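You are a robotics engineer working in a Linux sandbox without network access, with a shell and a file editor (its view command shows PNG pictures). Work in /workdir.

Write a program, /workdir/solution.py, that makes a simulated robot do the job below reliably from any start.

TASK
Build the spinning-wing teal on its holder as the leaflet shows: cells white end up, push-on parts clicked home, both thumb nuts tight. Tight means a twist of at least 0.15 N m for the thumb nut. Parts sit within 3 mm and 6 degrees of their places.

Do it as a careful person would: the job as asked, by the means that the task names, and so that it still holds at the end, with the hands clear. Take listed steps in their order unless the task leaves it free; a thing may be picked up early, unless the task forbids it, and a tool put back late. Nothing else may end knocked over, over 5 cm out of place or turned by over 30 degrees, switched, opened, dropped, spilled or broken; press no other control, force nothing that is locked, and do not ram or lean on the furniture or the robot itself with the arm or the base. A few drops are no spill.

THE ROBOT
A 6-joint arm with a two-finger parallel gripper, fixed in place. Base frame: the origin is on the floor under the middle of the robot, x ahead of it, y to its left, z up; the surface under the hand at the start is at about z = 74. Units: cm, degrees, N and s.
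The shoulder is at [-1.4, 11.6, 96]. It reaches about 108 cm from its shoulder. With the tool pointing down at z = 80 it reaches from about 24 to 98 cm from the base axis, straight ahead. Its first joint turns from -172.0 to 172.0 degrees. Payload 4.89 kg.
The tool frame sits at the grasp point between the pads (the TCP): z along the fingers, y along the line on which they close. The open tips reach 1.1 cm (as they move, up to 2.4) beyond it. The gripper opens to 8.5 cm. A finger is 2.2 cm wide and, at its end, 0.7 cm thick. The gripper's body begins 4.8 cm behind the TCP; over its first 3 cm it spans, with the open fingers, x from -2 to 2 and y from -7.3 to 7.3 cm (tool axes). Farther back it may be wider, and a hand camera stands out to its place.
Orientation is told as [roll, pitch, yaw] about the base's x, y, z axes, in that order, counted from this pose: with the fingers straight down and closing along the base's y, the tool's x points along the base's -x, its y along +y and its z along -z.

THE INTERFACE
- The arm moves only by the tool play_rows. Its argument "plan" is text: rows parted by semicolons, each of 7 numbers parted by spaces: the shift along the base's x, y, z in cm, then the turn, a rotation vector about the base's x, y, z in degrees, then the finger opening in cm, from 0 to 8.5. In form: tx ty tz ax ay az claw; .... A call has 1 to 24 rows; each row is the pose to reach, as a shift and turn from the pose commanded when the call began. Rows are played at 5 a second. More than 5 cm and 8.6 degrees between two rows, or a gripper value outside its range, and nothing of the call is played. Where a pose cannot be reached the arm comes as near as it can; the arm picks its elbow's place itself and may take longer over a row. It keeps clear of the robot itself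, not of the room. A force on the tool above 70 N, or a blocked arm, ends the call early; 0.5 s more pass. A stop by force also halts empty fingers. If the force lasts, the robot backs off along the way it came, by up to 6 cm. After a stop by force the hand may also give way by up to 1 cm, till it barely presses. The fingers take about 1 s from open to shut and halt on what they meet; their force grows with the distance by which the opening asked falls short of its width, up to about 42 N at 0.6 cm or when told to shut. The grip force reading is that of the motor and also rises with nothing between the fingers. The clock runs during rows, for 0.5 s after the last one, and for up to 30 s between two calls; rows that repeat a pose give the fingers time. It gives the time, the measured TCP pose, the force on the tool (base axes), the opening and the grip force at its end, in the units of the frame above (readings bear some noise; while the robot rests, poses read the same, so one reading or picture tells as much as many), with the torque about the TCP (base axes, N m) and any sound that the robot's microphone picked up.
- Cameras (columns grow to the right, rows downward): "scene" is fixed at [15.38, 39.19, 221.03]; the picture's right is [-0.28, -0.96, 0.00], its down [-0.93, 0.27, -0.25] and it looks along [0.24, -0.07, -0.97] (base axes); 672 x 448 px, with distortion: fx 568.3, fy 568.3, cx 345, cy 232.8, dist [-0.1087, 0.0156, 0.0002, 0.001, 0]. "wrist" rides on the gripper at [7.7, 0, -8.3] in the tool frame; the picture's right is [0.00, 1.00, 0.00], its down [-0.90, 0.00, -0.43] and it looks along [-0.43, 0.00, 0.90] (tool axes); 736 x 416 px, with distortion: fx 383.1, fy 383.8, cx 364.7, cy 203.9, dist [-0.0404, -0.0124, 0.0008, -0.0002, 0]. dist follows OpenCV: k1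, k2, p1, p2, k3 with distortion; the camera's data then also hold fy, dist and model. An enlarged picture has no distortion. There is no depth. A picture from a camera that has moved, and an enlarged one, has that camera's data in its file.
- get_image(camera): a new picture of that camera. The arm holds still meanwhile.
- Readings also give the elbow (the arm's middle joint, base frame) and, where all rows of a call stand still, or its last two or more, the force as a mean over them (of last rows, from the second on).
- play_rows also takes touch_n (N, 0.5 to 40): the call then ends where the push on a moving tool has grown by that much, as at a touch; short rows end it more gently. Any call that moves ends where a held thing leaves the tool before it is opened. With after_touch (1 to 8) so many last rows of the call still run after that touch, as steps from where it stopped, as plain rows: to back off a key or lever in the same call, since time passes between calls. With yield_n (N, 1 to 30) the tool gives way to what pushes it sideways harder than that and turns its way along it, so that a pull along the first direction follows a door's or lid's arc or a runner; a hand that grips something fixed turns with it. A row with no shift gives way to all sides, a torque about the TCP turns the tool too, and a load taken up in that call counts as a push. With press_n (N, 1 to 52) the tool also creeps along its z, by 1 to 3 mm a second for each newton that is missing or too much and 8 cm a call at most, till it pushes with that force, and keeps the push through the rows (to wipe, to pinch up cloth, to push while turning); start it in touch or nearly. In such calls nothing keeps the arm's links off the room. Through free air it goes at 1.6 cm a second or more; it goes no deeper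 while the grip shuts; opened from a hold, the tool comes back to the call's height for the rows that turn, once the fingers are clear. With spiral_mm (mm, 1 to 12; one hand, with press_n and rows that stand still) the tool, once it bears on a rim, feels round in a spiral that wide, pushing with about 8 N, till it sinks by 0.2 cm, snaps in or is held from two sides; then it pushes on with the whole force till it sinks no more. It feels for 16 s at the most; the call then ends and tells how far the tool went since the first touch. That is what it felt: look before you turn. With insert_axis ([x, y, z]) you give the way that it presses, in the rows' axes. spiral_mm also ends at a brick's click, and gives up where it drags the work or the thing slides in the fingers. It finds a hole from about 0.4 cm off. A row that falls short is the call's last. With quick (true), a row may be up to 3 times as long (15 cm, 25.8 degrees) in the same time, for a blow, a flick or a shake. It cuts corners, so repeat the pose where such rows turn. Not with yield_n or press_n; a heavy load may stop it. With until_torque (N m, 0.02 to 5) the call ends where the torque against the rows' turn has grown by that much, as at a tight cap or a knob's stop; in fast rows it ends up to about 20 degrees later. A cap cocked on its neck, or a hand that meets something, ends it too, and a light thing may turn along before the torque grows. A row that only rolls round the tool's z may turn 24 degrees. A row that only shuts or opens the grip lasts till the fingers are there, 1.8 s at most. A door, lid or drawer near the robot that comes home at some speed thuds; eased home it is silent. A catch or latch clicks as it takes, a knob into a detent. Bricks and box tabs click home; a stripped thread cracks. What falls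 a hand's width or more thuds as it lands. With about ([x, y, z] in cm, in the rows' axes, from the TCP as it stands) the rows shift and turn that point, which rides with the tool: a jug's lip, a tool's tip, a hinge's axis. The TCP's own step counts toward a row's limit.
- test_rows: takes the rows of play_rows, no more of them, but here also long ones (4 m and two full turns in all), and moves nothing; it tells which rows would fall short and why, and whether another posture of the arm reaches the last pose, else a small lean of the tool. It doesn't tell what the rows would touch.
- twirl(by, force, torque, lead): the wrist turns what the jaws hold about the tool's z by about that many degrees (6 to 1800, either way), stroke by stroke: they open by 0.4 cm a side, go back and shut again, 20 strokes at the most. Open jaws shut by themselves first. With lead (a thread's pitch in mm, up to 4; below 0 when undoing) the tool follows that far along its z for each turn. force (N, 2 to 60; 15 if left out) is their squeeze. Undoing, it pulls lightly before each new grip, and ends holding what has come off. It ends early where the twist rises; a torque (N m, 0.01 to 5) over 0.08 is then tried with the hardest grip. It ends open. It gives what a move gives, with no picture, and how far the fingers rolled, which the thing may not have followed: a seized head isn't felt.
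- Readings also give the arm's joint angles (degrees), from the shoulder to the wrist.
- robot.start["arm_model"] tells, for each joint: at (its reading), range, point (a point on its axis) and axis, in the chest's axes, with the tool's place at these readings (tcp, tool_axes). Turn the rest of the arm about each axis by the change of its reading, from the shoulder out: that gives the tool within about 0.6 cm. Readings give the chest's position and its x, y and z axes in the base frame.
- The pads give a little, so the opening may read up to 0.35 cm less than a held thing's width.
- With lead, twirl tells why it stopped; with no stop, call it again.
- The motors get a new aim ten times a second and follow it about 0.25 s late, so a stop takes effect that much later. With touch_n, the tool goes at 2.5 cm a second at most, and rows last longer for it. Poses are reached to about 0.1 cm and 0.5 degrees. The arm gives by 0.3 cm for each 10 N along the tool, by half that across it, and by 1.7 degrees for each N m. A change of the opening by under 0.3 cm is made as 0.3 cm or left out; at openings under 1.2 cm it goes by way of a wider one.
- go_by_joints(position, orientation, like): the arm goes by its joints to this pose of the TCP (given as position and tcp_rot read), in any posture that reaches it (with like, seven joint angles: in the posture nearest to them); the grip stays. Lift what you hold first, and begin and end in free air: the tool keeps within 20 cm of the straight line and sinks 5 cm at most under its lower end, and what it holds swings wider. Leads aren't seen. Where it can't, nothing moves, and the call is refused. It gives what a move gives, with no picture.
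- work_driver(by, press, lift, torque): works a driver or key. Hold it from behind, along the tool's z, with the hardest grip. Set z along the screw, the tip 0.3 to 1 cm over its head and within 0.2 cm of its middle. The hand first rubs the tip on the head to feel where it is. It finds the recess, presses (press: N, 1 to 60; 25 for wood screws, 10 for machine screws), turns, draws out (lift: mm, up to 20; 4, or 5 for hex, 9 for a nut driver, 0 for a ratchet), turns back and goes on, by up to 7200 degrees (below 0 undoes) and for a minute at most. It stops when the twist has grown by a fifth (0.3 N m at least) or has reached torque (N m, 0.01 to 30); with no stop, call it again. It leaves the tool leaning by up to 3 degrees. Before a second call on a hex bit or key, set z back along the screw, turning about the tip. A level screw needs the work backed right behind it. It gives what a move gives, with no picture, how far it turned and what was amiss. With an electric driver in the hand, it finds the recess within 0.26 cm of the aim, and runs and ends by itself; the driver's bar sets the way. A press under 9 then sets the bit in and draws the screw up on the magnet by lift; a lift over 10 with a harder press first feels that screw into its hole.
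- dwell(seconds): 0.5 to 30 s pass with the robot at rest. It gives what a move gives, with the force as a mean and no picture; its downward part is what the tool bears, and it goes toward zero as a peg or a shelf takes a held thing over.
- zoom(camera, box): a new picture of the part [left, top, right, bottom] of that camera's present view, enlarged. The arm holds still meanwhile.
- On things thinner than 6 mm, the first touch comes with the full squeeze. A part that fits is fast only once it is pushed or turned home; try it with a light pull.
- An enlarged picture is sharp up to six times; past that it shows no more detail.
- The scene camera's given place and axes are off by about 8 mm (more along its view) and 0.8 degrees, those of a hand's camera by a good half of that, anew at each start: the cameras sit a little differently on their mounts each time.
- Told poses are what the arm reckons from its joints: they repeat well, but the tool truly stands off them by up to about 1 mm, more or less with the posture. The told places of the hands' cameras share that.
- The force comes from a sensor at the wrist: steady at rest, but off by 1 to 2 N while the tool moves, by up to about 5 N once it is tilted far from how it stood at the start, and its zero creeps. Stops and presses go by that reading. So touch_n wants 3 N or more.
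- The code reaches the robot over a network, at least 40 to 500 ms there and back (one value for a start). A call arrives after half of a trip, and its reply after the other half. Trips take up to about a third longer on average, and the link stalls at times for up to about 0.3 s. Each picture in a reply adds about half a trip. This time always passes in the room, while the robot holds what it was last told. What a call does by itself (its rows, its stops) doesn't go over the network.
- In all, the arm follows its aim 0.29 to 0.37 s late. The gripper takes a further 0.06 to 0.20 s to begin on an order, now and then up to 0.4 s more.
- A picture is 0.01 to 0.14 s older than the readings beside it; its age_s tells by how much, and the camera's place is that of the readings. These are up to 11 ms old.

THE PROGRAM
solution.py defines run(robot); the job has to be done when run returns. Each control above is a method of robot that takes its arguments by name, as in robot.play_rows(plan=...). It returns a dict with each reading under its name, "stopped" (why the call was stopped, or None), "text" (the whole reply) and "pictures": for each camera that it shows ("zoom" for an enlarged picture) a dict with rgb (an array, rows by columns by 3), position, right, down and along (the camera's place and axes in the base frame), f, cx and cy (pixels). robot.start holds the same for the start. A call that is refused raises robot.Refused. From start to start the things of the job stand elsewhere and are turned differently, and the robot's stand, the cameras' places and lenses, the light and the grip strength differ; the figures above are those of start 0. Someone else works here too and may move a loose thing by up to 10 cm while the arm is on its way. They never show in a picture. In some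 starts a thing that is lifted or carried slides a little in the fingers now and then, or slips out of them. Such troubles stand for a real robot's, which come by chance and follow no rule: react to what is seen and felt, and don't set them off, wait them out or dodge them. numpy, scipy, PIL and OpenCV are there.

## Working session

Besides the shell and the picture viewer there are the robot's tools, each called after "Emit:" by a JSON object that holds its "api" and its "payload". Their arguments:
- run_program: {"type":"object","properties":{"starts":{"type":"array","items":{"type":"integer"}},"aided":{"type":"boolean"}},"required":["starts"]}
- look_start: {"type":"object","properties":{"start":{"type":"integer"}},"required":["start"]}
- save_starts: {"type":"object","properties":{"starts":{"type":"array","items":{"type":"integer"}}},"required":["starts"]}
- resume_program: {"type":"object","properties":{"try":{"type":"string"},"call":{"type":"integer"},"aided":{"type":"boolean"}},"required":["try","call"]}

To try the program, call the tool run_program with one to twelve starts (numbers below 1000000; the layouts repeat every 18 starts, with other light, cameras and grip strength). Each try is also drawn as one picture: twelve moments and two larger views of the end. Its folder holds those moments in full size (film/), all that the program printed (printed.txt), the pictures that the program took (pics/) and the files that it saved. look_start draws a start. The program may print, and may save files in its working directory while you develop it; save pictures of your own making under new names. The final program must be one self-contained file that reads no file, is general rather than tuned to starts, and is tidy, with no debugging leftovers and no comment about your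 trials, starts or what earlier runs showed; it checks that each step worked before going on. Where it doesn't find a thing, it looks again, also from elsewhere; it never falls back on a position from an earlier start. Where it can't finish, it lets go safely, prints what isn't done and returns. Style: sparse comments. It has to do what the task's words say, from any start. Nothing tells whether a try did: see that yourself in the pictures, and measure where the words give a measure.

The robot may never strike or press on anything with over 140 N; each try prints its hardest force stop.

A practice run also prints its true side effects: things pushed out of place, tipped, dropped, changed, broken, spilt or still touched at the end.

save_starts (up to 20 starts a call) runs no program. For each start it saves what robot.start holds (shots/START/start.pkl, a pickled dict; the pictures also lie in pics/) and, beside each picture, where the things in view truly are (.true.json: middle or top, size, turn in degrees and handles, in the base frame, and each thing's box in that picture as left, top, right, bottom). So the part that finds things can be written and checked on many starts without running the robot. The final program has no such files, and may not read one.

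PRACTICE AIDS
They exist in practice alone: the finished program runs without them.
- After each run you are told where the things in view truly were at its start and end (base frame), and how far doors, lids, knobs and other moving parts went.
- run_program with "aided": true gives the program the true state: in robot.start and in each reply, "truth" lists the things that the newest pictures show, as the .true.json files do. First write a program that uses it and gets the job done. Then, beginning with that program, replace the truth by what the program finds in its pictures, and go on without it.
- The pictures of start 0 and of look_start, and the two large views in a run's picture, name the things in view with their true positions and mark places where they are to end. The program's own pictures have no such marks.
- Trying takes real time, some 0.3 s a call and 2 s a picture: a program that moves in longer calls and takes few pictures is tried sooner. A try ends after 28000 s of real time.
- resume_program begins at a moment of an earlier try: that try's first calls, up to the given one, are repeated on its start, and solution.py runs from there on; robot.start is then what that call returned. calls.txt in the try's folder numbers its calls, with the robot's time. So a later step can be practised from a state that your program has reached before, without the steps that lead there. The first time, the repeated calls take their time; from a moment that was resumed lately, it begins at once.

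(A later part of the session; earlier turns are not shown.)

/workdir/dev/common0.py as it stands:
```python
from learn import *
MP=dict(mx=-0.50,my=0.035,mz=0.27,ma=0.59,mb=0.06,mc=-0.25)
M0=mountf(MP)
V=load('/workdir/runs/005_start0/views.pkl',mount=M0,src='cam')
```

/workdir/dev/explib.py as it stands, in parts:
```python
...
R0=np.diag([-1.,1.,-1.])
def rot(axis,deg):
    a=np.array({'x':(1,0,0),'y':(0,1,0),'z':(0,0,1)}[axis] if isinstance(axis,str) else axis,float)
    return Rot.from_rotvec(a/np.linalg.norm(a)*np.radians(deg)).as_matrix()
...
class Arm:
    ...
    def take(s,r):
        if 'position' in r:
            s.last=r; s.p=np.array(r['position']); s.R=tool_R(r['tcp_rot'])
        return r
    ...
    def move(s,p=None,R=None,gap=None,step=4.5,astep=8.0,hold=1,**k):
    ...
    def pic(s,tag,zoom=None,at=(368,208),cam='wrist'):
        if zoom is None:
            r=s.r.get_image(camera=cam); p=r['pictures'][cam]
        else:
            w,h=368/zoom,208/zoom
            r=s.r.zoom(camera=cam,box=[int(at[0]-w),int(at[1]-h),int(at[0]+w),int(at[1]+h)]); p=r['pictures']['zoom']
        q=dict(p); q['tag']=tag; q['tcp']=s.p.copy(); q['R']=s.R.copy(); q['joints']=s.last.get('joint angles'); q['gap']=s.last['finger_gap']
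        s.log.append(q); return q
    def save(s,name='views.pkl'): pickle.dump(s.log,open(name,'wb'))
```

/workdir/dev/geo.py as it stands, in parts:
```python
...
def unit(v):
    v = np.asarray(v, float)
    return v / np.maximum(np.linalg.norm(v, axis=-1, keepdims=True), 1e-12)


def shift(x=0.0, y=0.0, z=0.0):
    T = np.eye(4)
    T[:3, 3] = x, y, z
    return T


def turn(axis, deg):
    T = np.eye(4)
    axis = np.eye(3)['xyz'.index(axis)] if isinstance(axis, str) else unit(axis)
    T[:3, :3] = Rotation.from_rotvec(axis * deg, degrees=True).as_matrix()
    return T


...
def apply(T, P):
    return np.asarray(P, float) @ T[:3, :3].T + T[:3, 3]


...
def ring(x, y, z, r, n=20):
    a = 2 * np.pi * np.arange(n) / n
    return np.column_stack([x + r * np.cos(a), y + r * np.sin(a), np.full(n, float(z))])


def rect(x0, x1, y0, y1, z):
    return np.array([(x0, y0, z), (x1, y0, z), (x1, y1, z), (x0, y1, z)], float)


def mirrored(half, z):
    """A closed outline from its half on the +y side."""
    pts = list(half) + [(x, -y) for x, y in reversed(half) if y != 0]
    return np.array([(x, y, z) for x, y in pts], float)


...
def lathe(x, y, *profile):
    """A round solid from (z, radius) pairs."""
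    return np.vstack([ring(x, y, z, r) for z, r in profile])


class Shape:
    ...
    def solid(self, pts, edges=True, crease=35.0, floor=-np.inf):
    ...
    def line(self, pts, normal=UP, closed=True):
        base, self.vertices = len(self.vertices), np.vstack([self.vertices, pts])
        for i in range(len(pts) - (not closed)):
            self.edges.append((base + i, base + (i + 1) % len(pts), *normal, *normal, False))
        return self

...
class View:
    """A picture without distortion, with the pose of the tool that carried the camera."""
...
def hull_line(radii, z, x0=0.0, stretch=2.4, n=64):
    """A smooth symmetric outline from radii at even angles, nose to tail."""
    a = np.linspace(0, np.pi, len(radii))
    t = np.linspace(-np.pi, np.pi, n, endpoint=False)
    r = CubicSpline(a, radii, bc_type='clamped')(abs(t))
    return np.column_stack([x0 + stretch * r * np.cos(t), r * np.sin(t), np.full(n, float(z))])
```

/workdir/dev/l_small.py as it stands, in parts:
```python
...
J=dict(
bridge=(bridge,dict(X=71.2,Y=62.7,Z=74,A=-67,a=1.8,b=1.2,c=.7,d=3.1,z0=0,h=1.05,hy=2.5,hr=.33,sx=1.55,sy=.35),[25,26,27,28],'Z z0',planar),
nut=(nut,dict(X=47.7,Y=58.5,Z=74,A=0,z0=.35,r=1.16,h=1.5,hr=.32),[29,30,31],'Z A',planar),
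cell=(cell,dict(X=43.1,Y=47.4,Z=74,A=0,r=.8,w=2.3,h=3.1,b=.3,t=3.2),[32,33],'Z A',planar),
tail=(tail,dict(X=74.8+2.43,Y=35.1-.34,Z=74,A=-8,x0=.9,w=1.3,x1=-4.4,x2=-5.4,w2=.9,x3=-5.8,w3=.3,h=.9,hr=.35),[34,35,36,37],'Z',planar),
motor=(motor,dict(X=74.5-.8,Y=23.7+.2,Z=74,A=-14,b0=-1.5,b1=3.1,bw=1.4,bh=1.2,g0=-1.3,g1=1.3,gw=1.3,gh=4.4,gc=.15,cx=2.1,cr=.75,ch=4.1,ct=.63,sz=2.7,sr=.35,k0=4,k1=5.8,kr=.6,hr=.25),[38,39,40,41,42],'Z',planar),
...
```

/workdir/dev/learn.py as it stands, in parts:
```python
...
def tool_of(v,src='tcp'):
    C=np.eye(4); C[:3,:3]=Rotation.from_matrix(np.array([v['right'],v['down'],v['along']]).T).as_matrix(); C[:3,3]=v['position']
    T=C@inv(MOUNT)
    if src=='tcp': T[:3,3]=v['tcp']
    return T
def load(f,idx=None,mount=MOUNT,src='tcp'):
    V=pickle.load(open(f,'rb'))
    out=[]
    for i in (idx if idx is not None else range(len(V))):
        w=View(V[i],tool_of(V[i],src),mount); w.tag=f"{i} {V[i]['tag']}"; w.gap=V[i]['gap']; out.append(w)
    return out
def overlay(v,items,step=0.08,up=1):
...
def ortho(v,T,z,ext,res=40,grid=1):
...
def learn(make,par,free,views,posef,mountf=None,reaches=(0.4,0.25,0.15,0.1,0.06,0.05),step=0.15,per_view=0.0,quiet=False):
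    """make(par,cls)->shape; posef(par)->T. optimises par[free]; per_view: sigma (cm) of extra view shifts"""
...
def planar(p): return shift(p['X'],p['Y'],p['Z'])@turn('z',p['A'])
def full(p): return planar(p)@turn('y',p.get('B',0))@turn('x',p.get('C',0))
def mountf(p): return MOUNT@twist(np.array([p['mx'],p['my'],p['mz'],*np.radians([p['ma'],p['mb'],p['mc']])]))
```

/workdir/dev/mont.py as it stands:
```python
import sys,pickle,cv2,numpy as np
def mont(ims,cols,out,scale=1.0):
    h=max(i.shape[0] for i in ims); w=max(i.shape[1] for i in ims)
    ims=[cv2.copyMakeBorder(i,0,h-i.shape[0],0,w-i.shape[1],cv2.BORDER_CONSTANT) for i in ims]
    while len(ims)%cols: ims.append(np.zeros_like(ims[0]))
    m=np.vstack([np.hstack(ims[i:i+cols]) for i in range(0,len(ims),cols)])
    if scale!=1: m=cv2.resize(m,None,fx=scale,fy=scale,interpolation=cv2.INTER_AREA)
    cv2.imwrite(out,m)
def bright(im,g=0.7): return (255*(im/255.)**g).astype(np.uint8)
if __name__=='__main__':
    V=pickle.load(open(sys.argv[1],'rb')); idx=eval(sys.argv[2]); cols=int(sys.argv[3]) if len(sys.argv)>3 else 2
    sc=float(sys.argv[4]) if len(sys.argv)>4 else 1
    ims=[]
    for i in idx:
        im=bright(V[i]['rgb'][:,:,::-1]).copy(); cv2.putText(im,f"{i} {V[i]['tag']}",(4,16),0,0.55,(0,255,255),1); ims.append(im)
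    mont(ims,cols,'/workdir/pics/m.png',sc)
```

View /workdir/pics/m.png

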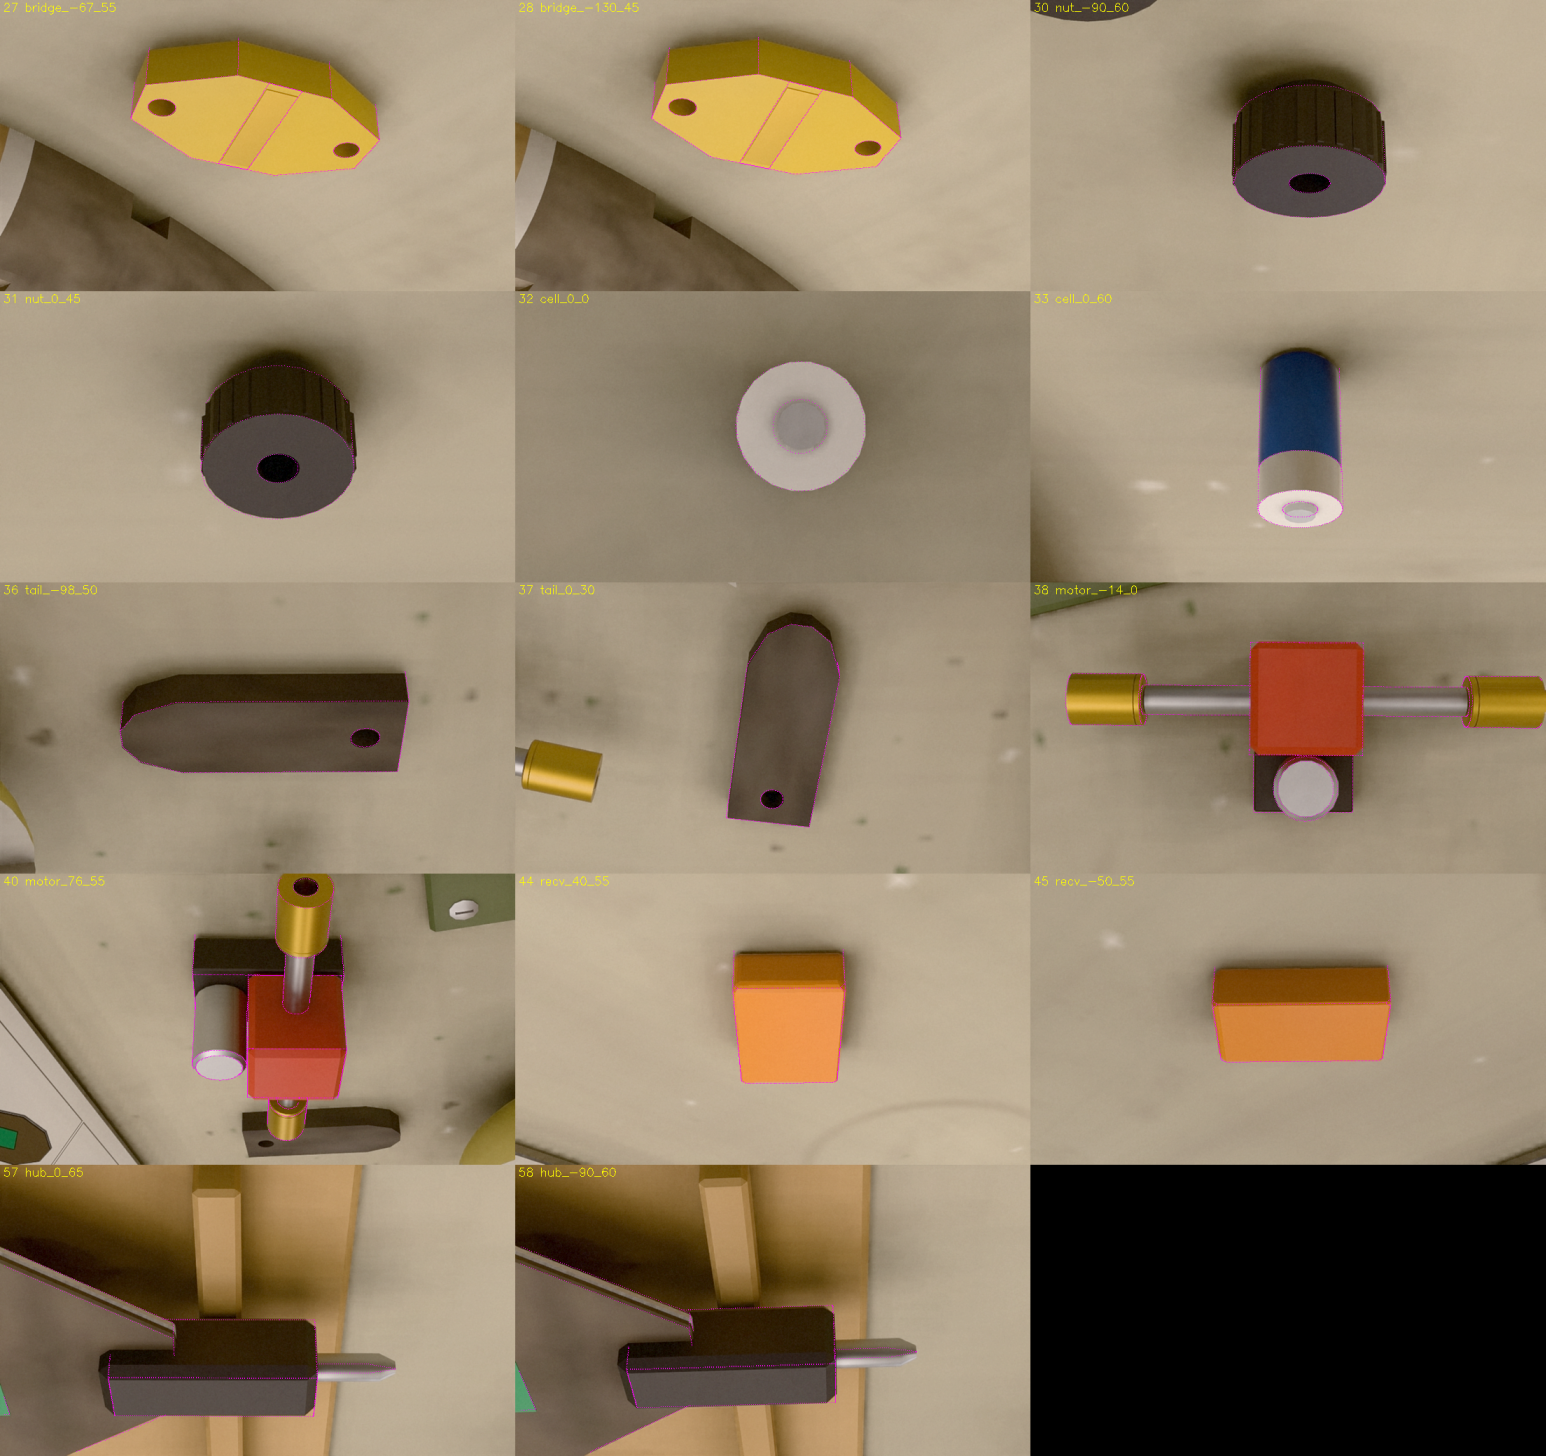

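View /workdir/pics/m1.png

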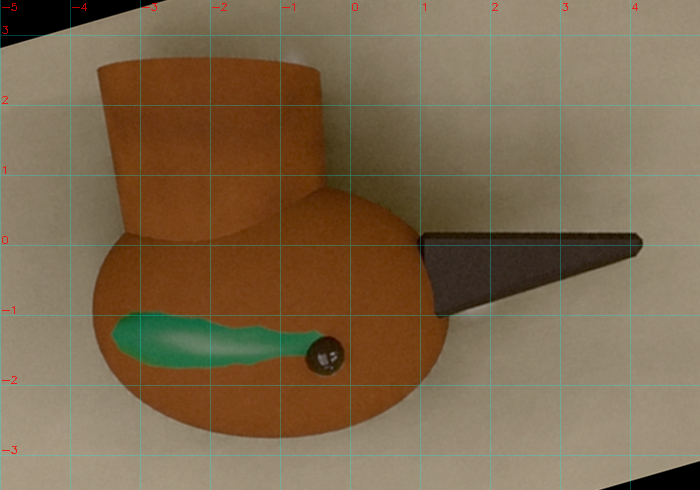

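```bash
cd /workdir/dev; cat > l_small2.py <<'EOF'
from l_small import *
def head(p,S):
    s=S()
    egg=lathe(0,0,*[(np.sin(a),np.cos(a)) for a in np.radians(np.linspace(-82,82,14))])[:,[0,2,1]]
    s.solid(egg*[p['ea'],p['eb'],p['ec']]+[p['ex'],0,p['ez']])
    s.solid(np.vstack([ring(0,0,0,p['nr'],24),ring(p['nx'],0,3,p['nt'],24)]))
    s.solid(np.vstack([rect(p['b0'],p['b0'],-p['bw'],p['bw'],p['bz0'])[1:3],rect(p['b0'],p['b0'],-p['bw'],p['bw'],p['bz1'])[1:3],rect(p['b1'],p['b1'],-p['tw'],p['tw'],p['tz0'])[1:3],rect(p['b1'],p['b1'],-p['tw'],p['tw'],p['tz1'])[1:3]]))
    s.line(rect(-p['s'],p['s'],-p['s'],p['s'],0),normal=-UP)
    for g in (1,-1): s.line(apply(shift(p['ix'],g*p['iy'],p['iz'])@turn('x',90),ring(0,0,0,p['ir'],10)),normal=(0,g,0))
    return s
def hp(p): return planar(p)@turn('y',p['B'])@turn('x',p['C'])
c=apply(shift(56.7,4.8,75.7)@turn('z',74),[-2.03,2.6,0])
hpar=dict(X=c[0],Y=c[1],Z=c[2],A=74,B=0,C=90,ea=2.5,eb=1.65,ec=1.8,ex=.88,ez=3.5,nr=1.55,nx=.25,nt=1.4,b0=2.8,bw=.75,bz0=2.45,bz1=3.65,b1=6.1,tw=.5,tz0=2.45,tz1=2.75,s=.54,ix=1.66,iy=1.5,iz=4.1,ir=.26)
def back(p,S):
    s=S()
    o=hull_line([p['r%d'%i] for i in range(9)],0,x0=p['ox'])
    o=o[32:][::-1]; o=np.vstack([[p['ox']-2.4*p['r8'],0,0],o])
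    W=lambda x: np.interp(x,o[:,0],o[:,1])
    H=CubicSpline([-13.7,-12,-9,-5,0,5,9,12,13.3],[p['H%d'%i] for i in range(9)])
    def arc(x,top=9,n=9):
        h=float(H(x)); a=np.linspace(0,np.arcsin(min(1,top/h)**(p['n']/2)),n)
        y,z=W(x)*np.cos(a).clip(0)**(2/p['n']),h*np.sin(a)**(2/p['n'])
        return np.column_stack([np.full(2*n,x),np.r_[y,-y[::-1]],np.r_[z,z[::-1]]])
    xs=[(-13.5,-13,-12.3,-11.3,-10,p['xa']),(p['xa'],-7,-5,-2.5,0,2.5,p['xb']),(p['xb'],6.8,p['xc']),(p['xc'],10,11.3,12.3,12.9)]
    for x,top in zip(xs,(p['za'],9,p['zb'],p['zc'])):
        s.solid(np.vstack([arc(v,top) for v in x]),crease=40)
    for x in (p['w0'],p['w1']):
        a=arc(x,p['zb'])
        s.line(a[:9],normal=unit((0,1,.6)),closed=False); s.line(a[9:],normal=unit((0,-1,.6)),closed=False)
    s.line(ring(6.6,0,p['zb'],p['hr'])); s.line(ring(p['hx'],0,p['za'],p['hr']))
    x,w=p['px'],p['pw']
    s.solid(np.vstack([box(x-w,x+w,-w,w,p['zc'],p['pz']-.12),rect(x-w+.08,x+w-.08,-w+.08,w-.08,p['pz'])]),floor=p['zc']+.1,crease=25)
    half=[(p['g0'],p['gw0']),(p['g1'],p['gw']),(p['g2'],p['gw']),(p['g3'],p['gw3'])]
    s.solid(np.vstack([mirrored(half,4.3),mirrored([(p['g0'],p['gw0']),(p['g3'],p['gw3'])],p['gz0']),mirrored(half[1:3],p['gz'])]),floor=4.4,crease=25)
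    return s
bpar=dict(X=73.45,Y=50.85,Z=74.04,A=172.4,ox=0,r0=5.51,r1=5.74,r2=6.075,r3=5.92,r4=5.514,r5=5.5,r6=5.688,r7=5.805,r8=5.738,H0=.5,H1=2.6,H2=3.9,H3=4.6,H4=4.9,H5=4.7,H6=4,H7=2.7,H8=.5,n=2.6,xa=-8.7,xb=5.05,xc=8.5,za=2.4,zb=3.6,zc=1.9,w0=6.05,w1=6.9,hr=.35,hx=-10,px=10.42,pw=.52,pz=2.85,g0=3.1,gw0=.95,g1=2.3,gw=1.1,g2=-3,g3=-5,gw3=.6,gz0=5.5,gz=6.35)
if __name__=='__main__':
  ims=[]
  U=V[46:52]
  p=learn(head,hpar,list('XYZABC'),U,hp,reaches=(.3,.2,.1),quiet=True)
  p=learn(head,p,[k for k in hpar if k!='b0'],U,hp,reaches=(.2,.12,.08,.05),step=.1); pickle.dump(p,open('head.pkl','wb'))
  ims+=[overlay(v,[(head(p,Shape),hp(p))],step=.04) for v in U[:2]]
  U=V[14:25]
  p=learn(back,bpar,list('XYA'),U,planar,reaches=(.3,.2,.1),quiet=True,step=.3)
  p=learn(back,p,[k for k in bpar if k not in 'Z ox r0 r1 r2 r3 r4 r5 r6 r7 r8 hx hr pw'.split()],U,planar,reaches=(.4,.3,.2,.12),step=.3,quiet=True)
  p=learn(back,p,[k for k in bpar if k not in 'Z ox'.split()],U,planar,reaches=(.12,.08,.05),step=.3); pickle.dump(p,open('back.pkl','wb'))
  ims+=[overlay(V[i],[(back(p,Shape),planar(p))],step=.08) for i in (14,18,19,22)]
  mont(ims,2,'/workdir/pics/m.png')
  for n,upd,fix in (('motor',dict(bh=1.25,gh=4.45,gc=.15,g0=-1.4,g1=1.4,gw=1.4),''),('recv',dict(l=2.3,w=1.4,h=1.25,c=.1),''),('wing',dict(w=.7,L=3.8,c=.16,pr=.25,p0=1.1,p1=1.5,pt=.12),''),('cell',dict(h=3.28,t=3.4,b=.3),'A')):
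    mk,par,idx,fix,pf=J[n]; p=pickle.load(open(n+'.pkl','rb')); p.update(upd); print(n)
    p=learn(mk,p,[k for k in par if k not in fix.split()],[V[i] for i in idx],pf,reaches=(.06,.05,.04,.04),step=.1)
EOF
time python3 l_small2.py
```

```text
{'X': 53.732, 'Y': 3.51, 'Z': 75.599, 'A': 74.24, 'B': -4.039, 'C': 90.732, 'ea': 2.597, 'eb': 1.75, 'ec': 1.872, 'ex': 0.873, 'ez': 3.408, 'nr': 1.595, 'nx': 0.352, 'nt': 1.451, 'bw': 0.656, 'bz0': 2.331, 'bz1': 3.677, 'b1': 6.032, 'tw': 0.526, 'tz0': 2.33, 'tz1': 2.648, 's': 0.55, 'ix': 1.767, 'iy': 1.53, 'iz': 3.96, 'ir': 0.275}
median abs res mm [0.15, 0.14, 0.16, 0.11, 0.16, 0.15]
{'X': 73.47, 'Y': 50.883, 'A': 172.367, 'r0': 5.543, 'r1': 5.778, 'r2': 6.092, 'r3': 5.931, 'r4': 5.516, 'r5': 5.501, 'r6': 5.668, 'r7': 5.79, 'r8': 5.705, 'H0': 0.801, 'H1': 2.829, 'H2': 4.177, 'H3': 4.811, 'H4': 4.961, 'H5': 4.768, 'H6': 4.047, 'H7': 2.687, 'H8': 1.024, 'n': 2.396, 'xa': -8.487, 'xb': 5.005, 'xc': 8.503, 'za': 2.407, 'zb': 3.579, 'zc': 1.773, 'w0': 5.978, 'w1': 6.797, 'hr': 0.351, 'hx': -9.983, 'px': 10.382, 'pw': 0.491, 'pz': 3.14, 'g0': 3.163, 'gw0': 0.84, 'g1': 2.398, 'gw': 1.108, 'g2': -3.136, 'g3': -5.108, 'gw3': 0.761, 'gz0': 4.618, 'gz': 6.199}
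median abs res mm [0.18, 0.14, 0.08, 0.13, 0.11, 0.15, 0.1, 0.12, 0.17, 0.06, 0.1]
motor
{'X': 73.848, 'Y': 24.005, 'A': -14.148, 'b0': -1.481, 'b1': 3.096, 'bw': 1.383, 'bh': 1.364, 'g0': -1.391, 'g1': 1.402, 'gw': 1.398, 'gh': 4.436, 'gc': 0.197, 'cx': 2.25, 'cr': 0.813, 'ch': 4.03, 'ct': 0.699, 'sz': 2.657, 'sr': 0.395, 'k0': 4.313, 'k1': 6.185, 'kr': 0.686, 'hr': 0.294}
median abs res mm [0.11, 0.07, 0.11, 0.14, 0.07]
recv
{'X': 69.819, 'Y': 2.484, 'A': 41.409, 'l': 2.287, 'w': 1.397, 'h': 1.229, 'c': 0.034}
median abs res mm [0.16, 0.14, 0.09]
wing
{'X': 49.406, 'Y': -6.083, 'Z': 76.017, 'A': 90.055, 'B': -0.02, 'C': 0.417, 'w': 0.688, 'L': 3.802, 'c': 0.08, 'pr': 0.267, 'p0': 1.207, 'p1': 1.506, 'pt': 0.118, 'x0': -2.624, 'y0': 1.183, 'x1': -5.492, 'y1': 3.393, 'x2': -11.004, 'y2': 3.795, 'x3': -15.492, 'y3': 2.388, 'x4': -17.168, 't': 0.172, 'g0': -10.518, 'g1': -5.992, 'gw': 1.412}
median abs res mm [0.19, 0.18, 0.05, 0.14, 0.05, 0.06, 0.18]
cell
{'X': 43.176, 'Y': 47.456, 'r': 0.829, 'w': 2.466, 'h': 3.327, 'b': 0.304, 't': 3.478}
median abs res mm [0.09, 0.05]
real	0m8.986s
user	0m15.626s
sys	0m0.283s
```

View /workdir/pics/m.png

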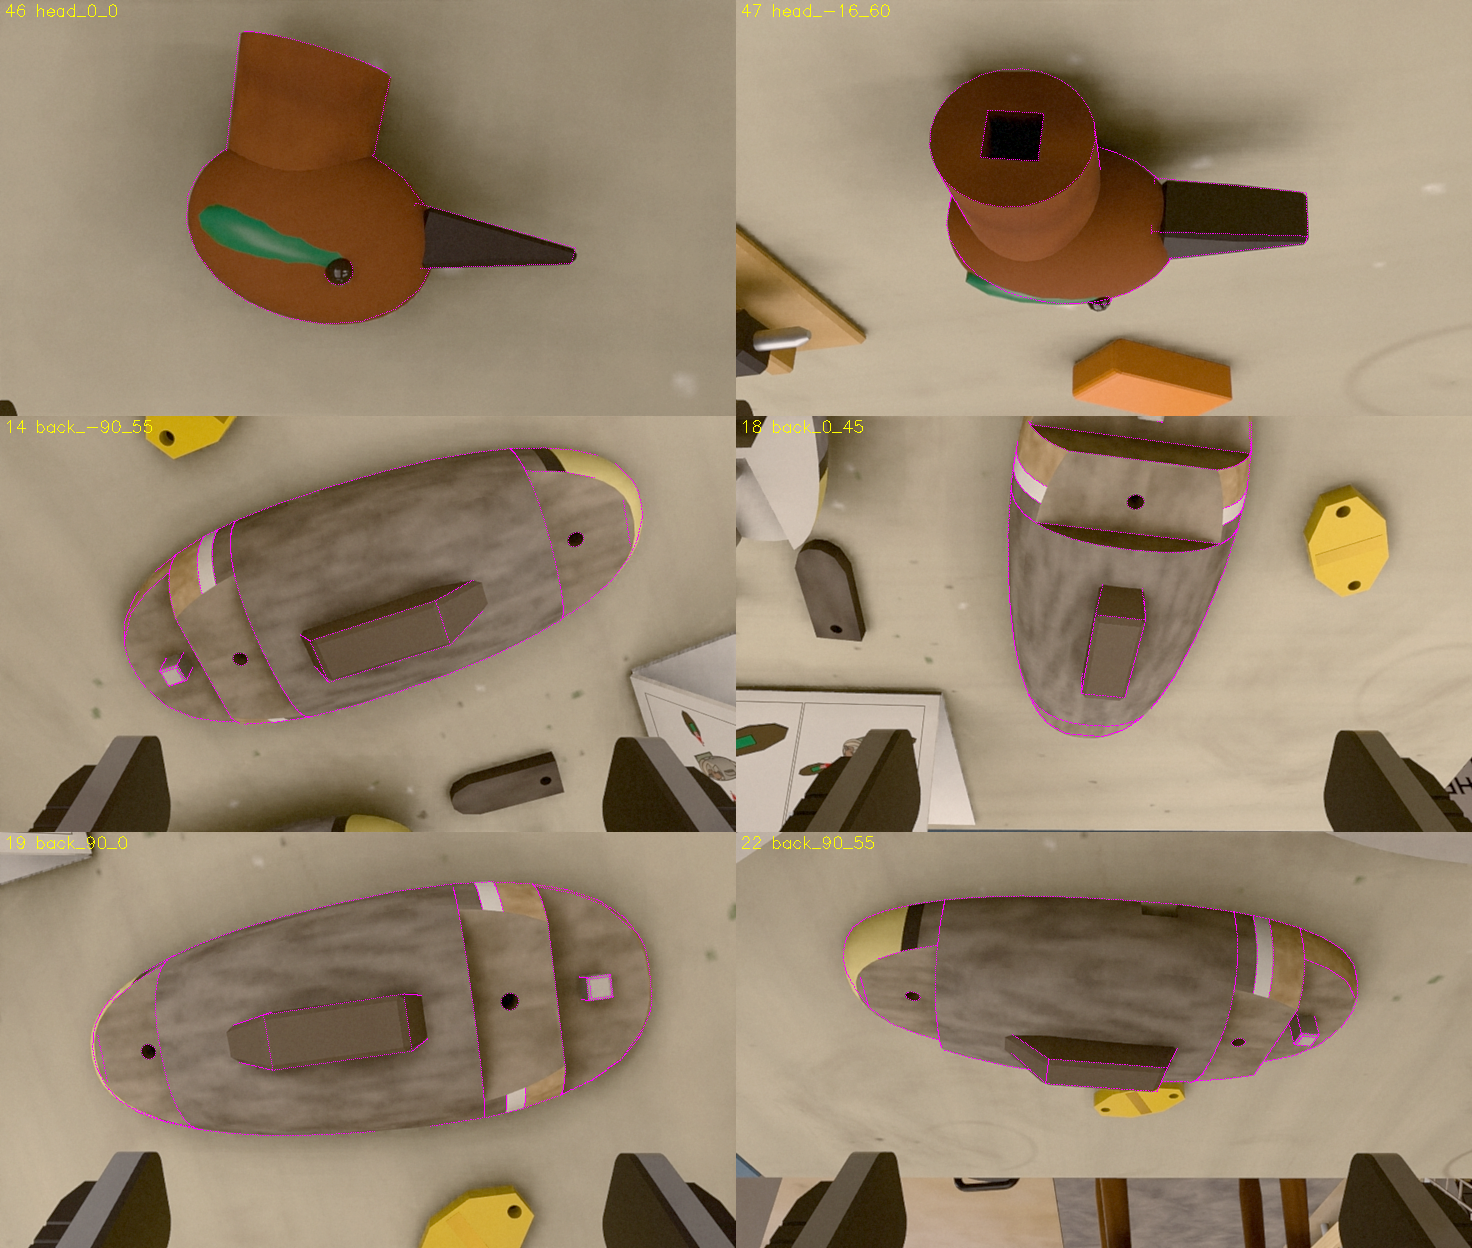

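```bash
cd /workdir
cat > dev/e3.py <<'EOF'
import sys; sys.path.insert(0,'/workdir/dev')
from explib import *
def run(robot):
    a=Arm(robot)
    a.move([42,10,100],R0)
    a.move([42,5,84],R0,hold=3)
    for g in (8.5,7,5.5,4,3,2,1.2,0):
        a.move(gap=g,hold=0); r=a.move(hold=3)
        print(g,r['finger_gap'],r['grip_force'],r['time_s'])
        a.pic(f'g{g}',zoom=1)
        if g==8.5:
            a.pic('gl',zoom=2.6,at=(150,335)); a.pic('gr',zoom=2.6,at=(586,335))
        if g in(3,0): a.pic('gz',zoom=2.3,at=(368,325))
    for g in (0,2,4,6,8.5):
        a.move([42,5,78],R0,gap=g,hold=5)
        r=a.move([42,5,74.5],step=.15,touch_n=4)
        r2=robot.dwell(seconds=.5)
        print(g,r['stopped'],r['position'],r['contact_force'],r['finger_gap'],r2['position'],r2['contact_force'],r['time_s'])
        a.take(r2)
        a.move([42,5,78])
    print(r['text'])
    a.move([42,15,110],R0)
    R=rot('y',-90)@R0
    r=a.move([58,30,140],R); print(r['position'],r['tcp_rot'],r['joint angles'])
    s=robot.start['pictures']['scene']
    for g,RR in ((8.5,R),(4,R),(1.6,R),(1.6,rot('x',90)@R)):
        a.move([58,30,140],RR,gap=g,hold=6)
        P=a.p-a.R[:,2]*5-s['position']; uv=np.array([P@s['right'],P@s['down']])/(P@s['along'])*s['f']+[s['cx'],s['cy']]
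        a.pic(f's{g}',zoom=3,at=uv,cam='scene')
    a.save()
EOF
cp dev/e3.py solution.py
```

```text
(no output)
```

Emit:
{"api": "run_program", "payload": {"starts": [0]}}

```text
start 0: the program ran to its end; ended at 96 s after 60 calls; force stops 0; side effects: none; picture: runs/006_start0/film.png
truly, at the start (base frame, cm): battery cell middle [47.8, 23.0, 75.6], turned -154.0 degrees; battery cell middle [43.1, 47.4, 75.6], turned -53.0 degrees; teal tail middle [74.8, 35.1, 74.4], turned -8.0 degrees; back shell middle [73.6, 50.7, 77.2], turned 172.0 degrees; belly shell middle [55.8, 34.7, 78.5], turned -178.0 degrees; wing motor middle [74.5, 23.7, 76.2], turned -14.0 degrees; battery bridge middle [71.2, 62.7, 74.5], turned -67.0 degrees; remote receiver middle [69.7, 2.3, 74.6], turned -139.0 degrees; thumb nut middle [47.7, 58.5, 74.7], turned 144.0 degrees; thumb nut middle [44.7, 64.1, 74.7], turned -7.0 degrees; teal head middle [56.7, 4.8, 75.7], turned 74.0 degrees; decoy wing middle [49.3, -14.0, 76.0], turned 0.0 degrees; decoy wing middle [60.3, -14.0, 76.0], turned 0.0 degrees
truly, at the end (base frame, cm): battery cell middle [43.1, 47.4, 75.6], turned -53.0 degrees; teal tail middle [74.8, 35.1, 74.4], turned -8.0 degrees; back shell middle [73.6, 50.7, 77.2], turned 172.0 degrees; belly shell middle [55.8, 34.7, 78.5], turned -178.0 degrees; wing motor middle [74.5, 23.7, 76.2], turned -14.0 degrees; battery bridge middle [71.2, 62.7, 74.5], turned -67.0 degrees; remote receiver middle [69.7, 2.3, 74.6], turned -139.0 degrees; thumb nut middle [47.7, 58.5, 74.7], turned 144.0 degrees; thumb nut middle [44.7, 64.1, 74.7], turned -7.0 degrees; decoy wing middle [49.3, -14.0, 76.0], turned 0.0 degrees; decoy wing middle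 [60.3, -14.0, 76.0], turned 0.0 degrees
8.5 8.51 0.1 7.3
7 7.04 0.1 11.4
5.5 5.52 0.1 14.9
4 4.03 0.1 18.4
3 3.01 0.1 21.9
2 2.0 0.1 25.5
1.2 1.2 0.1 28.9
0 0.0 31.4 32.1
0 stopped in row 13: the force on the tool changed by as much as was asked; the commanded pose now lies on the row's line, as far along as the tool got [42.07, 5.06, 76.38] [-0.7, 0.3, 1.4] 0.0 [42.07, 5.06, 76.38] [-0.5, 0.3, 0.3] 38.5
2 stopped in row 13: the force on the tool changed by as much as was asked; the commanded pose now lies on the row's line, as far along as the tool got [42.03, 4.98, 76.4] [-1.1, -0.2, 0.4] 2.0 [42.03, 4.98, 76.4] [-0.8, 0.0, 0.5] 46.9
4 stopped in row 14: the force on the tool changed by as much as was asked; the commanded pose now lies on the row's line, as far along as the tool got [42.01, 4.98, 76.23] [-0.9, 0.2, 0.0] 4.0 [42.02, 4.98, 76.25] [-0.8, 0.3, -0.1] 55.4
6 stopped in row 17: the force on the tool changed by as much as was asked; the commanded pose now lies on the row's line, as far along as the tool got [42.02, 4.98, 75.88] [-0.8, 0.9, 0.2] 6.0 [42.02, 4.98, 75.88] [-0.6, 0.6, 0.0] 64.5
8.5 stopped in row 23: the force on the tool changed by as much as was asked; the commanded pose now lies on the row's line, as far along as the tool got [42.04, 5.02, 75.09] [-0.7, 0.1, 0.3] 8.51 [42.03, 5.02, 75.09] [-0.9, 0.1, 0.1] 74.8
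time_s: 74.8
position: [42.04, 5.02, 75.09]
tcp_rot: [0.0, 0.0, 0.0]
contact_force: [-0.7, 0.1, 0.3]
ft_torque: [-0.06, -0.11, 0.01]
finger_gap: 8.51
grip_force: 0.3
joint angles: [-13.7, 16.6, 0.0, 146.1, 162.7, 90.0, -13.7]
elbow: [18.01, -2.18, 136.72]
joints allow a turn about the tool's z of: [180.0, -160.0]
chest position: [-0.04, -0.0, 95.99]
chest axes: [[1.0, 0.0, 0.0], [0.0, 1.0, 0.0], [0.0, 0.0, 1.0]]
stopped in row 23: the force on the tool changed by as much as was asked; the commanded pose now lies on the row's line, as far along as the tool got
[58.03, 29.99, 139.96] [97.2, -89.9, -97.2] [28.0, 0.5, 0.0, 102.1, 192.6, 118.0, 0.1]
```

```bash
cd /workdir/dev; cat > t1.py <<'EOF'
from learn import *
W=pickle.load(open('/workdir/runs/006_start0/views.pkl','rb')); print([(i,v['tag']) for i,v in enumerate(W)])
ims=[]
for v in W[-4:]:
    C=np.eye(4); C[:3,:3]=np.array([v['right'],v['down'],v['along']]).T; C[:3,3]=v['position']
    w=View(v,C,np.eye(4)); T=np.eye(4); T[:3,:3]=v['R']; T[:3,3]=v['tcp']
    A=np.eye(4); A[:3,:3]=np.array([[0,0,1],[1,0,0],[0,1,0]]) if v is not W[-1] else np.array([[1,0,0],[0,0,-1],[0,1,0]])
    ims.append(ortho(w,T@A,0,(-8,8,-13,4) if v is not W[-1] else (-5,12,-14,4),22))
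mont(ims,4,'/workdir/pics/m1.png')
EOF
python3 t1.py; python3 mont.py ../runs/006_start0/views.pkl "[0,1,5,7,8,11]" 3 0.7
```

```text
[(0, 'g8.5'), (1, 'gl'), (2, 'gr'), (3, 'g7'), (4, 'g5.5'), (5, 'g4'), (6, 'g3'), (7, 'gz'), (8, 'g2'), (9, 'g1.2'), (10, 'g0'), (11, 'gz'), (12, 's8.5'), (13, 's4'), (14, 's1.6'), (15, 's1.6')]
```

View /workdir/pics/m1.png

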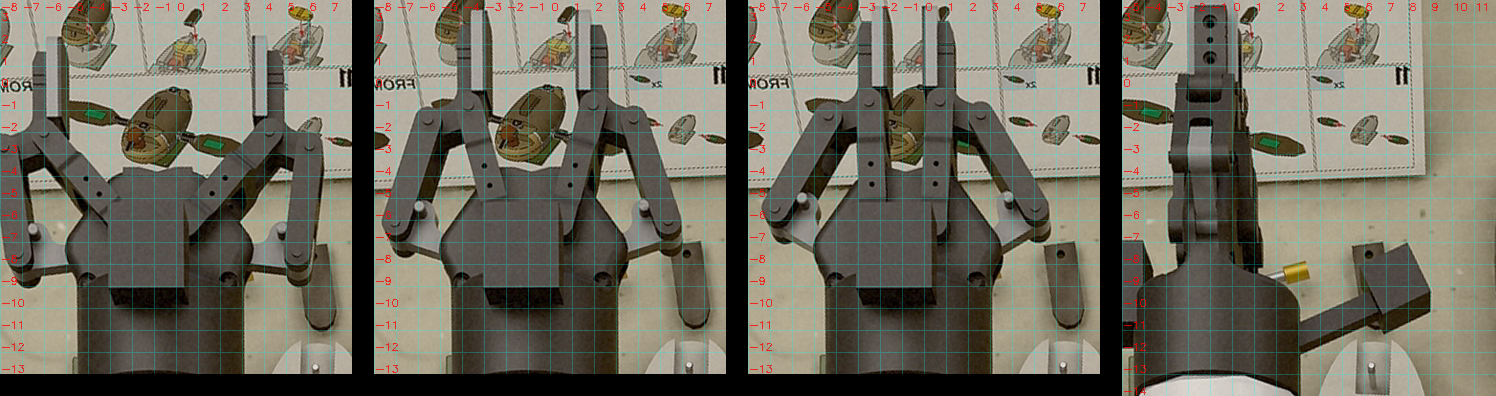

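View /workdir/pics/m.png

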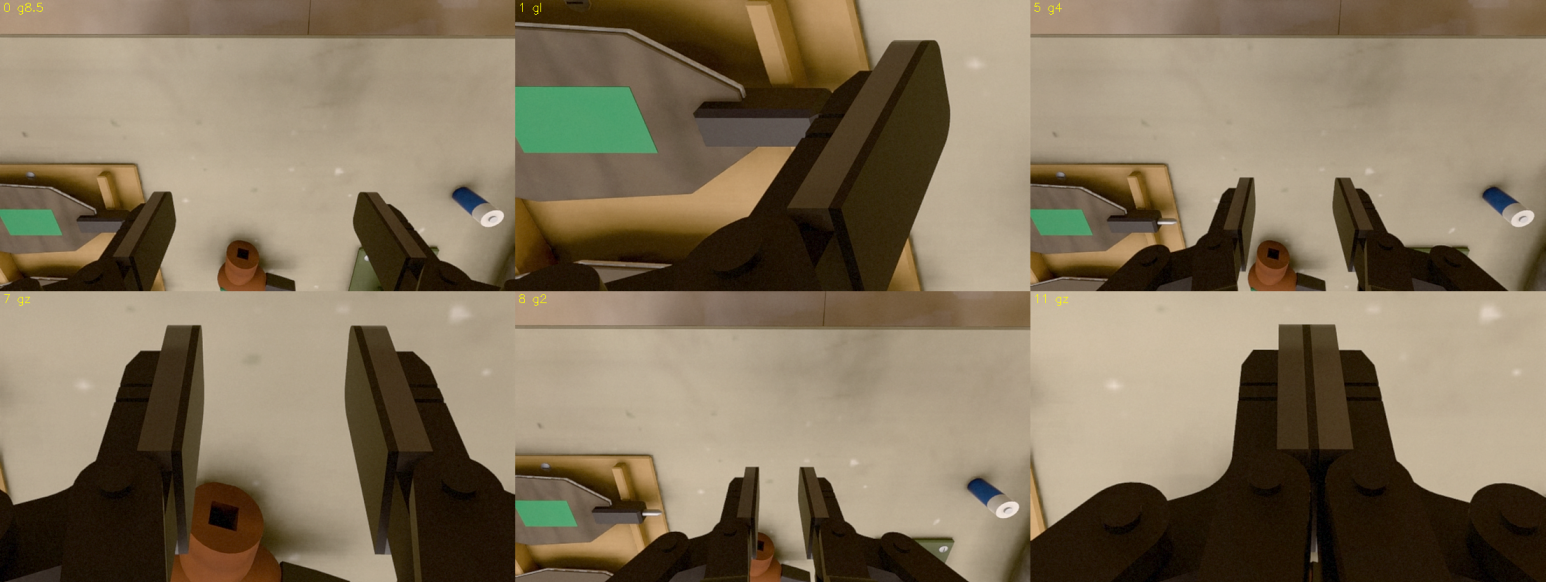

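```bash
cd /workdir/dev; cat > t1.py <<'EOF'
from learn import *
W=sum([pickle.load(open(f'/workdir/runs/00{k}_start0/views.pkl','rb')) for k in (4,5)],[])
A=[];b=[];A2=[];rv=[]
for v in W:
    T=tool_of(v,'cam'); b.append(T[:3,3]-v['tcp']); A.append(np.hstack([T[:3,:3],np.eye(3)])); A2.append(np.hstack([T[:3,:3],np.eye(3),np.kron(np.eye(3),v['tcp']-[60,20,90])]))
    rv.append(Rotation.from_matrix(T[:3,:3].T@v['R']).as_rotvec(degrees=True))
b=np.concatenate(b)
for M in (A,A2):
    M=np.vstack(M); x=np.linalg.lstsq(M,b,rcond=None)[0]; print(np.round(x,4),(M@x-b).reshape(-1,3).std(0))
print(np.mean(rv,0),np.std(rv,0))
EOF
python3 t1.py
cat > l_fing.py <<'EOF'
from learn import *
import l_holder,l_belly
def reach(g): return np.sqrt(5.715**2-(g/2-.6)**2)-3.295
def pads(p,S,g):
    s=S(); z=reach(g)+p['dz']; r=p['r']; w=p['w']
    prof=[(w,z-p['L'])]+[(w-r+r*np.cos(a),z-r+r*np.sin(a)) for a in np.radians([0,22.5,45,67.5,90])]
    prof+=[(-x,zz) for x,zz in prof]
    for sg in (1,-1):
        s.solid(np.array([(x,sg*(g/2+p['dy']+t)+p['oy'],zz) for x,zz in prof for t in (0,p['t'])])+[p['ox'],0,0])
    return s
if __name__=='__main__':
    MP=dict(mx=-0.50,my=0.035,mz=0.30,ma=0.59,mb=0.06,mc=-0.25)
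    U=load('/workdir/runs/006_start0/views.pkl',range(12),mount=mountf(MP))
    par=dict(dz=0,r=.6,w=1.1,L=3.75,t=.75,dy=0,ox=0,oy=0,**MP)
    ims=[]
    for idx in ([0,1,2],[4],[6,7],[8]):
        vs=[U[i] for i in idx]
        for v in vs: v.in_hand=1
        g=vs[0].gap; mk=lambda p,S:pads(p,S,g); print(g)
        p=learn(mk,par,'dz r t dy ox oy L'.split(),vs,lambda p:np.eye(4),reaches=(.15,.1,.06,.04,.03),step=.05)
        ims.append(overlay(vs[-1],[(mk(p,Shape),vs[-1].tool)],step=.03))
    mont(ims,2,'/workdir/pics/m.png')
EOF
python3 l_fing.py
```

```text
[-0.0092 -0.0058  0.0155  0.0951  0.0971  0.0473] [0.01806113 0.01867642 0.0190481 ]
[-0.0076 -0.0069  0.0123  0.0961  0.0988  0.0424 -0.0002 -0.0001 -0.0008
 -0.0003 -0.0001  0.0007 -0.0004  0.0003  0.0001] [0.01754529 0.01793119 0.01784769]
[-0.017354   -0.00331696 -0.03968288] [0.05047011 0.05844394 0.04761294]
8.51
{'dz': 0.109, 'r': 0.493, 't': 0.664, 'dy': 0.034, 'ox': -0.06, 'oy': 0.007, 'L': 3.759}
median abs res mm [0.06, 0.06, 0.02]
5.52
{'dz': 0.176, 'r': 0.476, 't': 0.667, 'dy': 0.042, 'ox': -0.101, 'oy': 0.005, 'L': 3.766}
median abs res mm [0.03]
3.01
{'dz': 0.194, 'r': 0.483, 't': 0.665, 'dy': 0.03, 'ox': -0.104, 'oy': 0.007, 'L': 3.777}
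median abs res mm [0.04, 0.02]
2.0
{'dz': 0.206, 'r': 0.464, 't': 0.666, 'dy': 0.033, 'ox': -0.121, 'oy': 0.005, 'L': 3.77}
median abs res mm [0.03]
```

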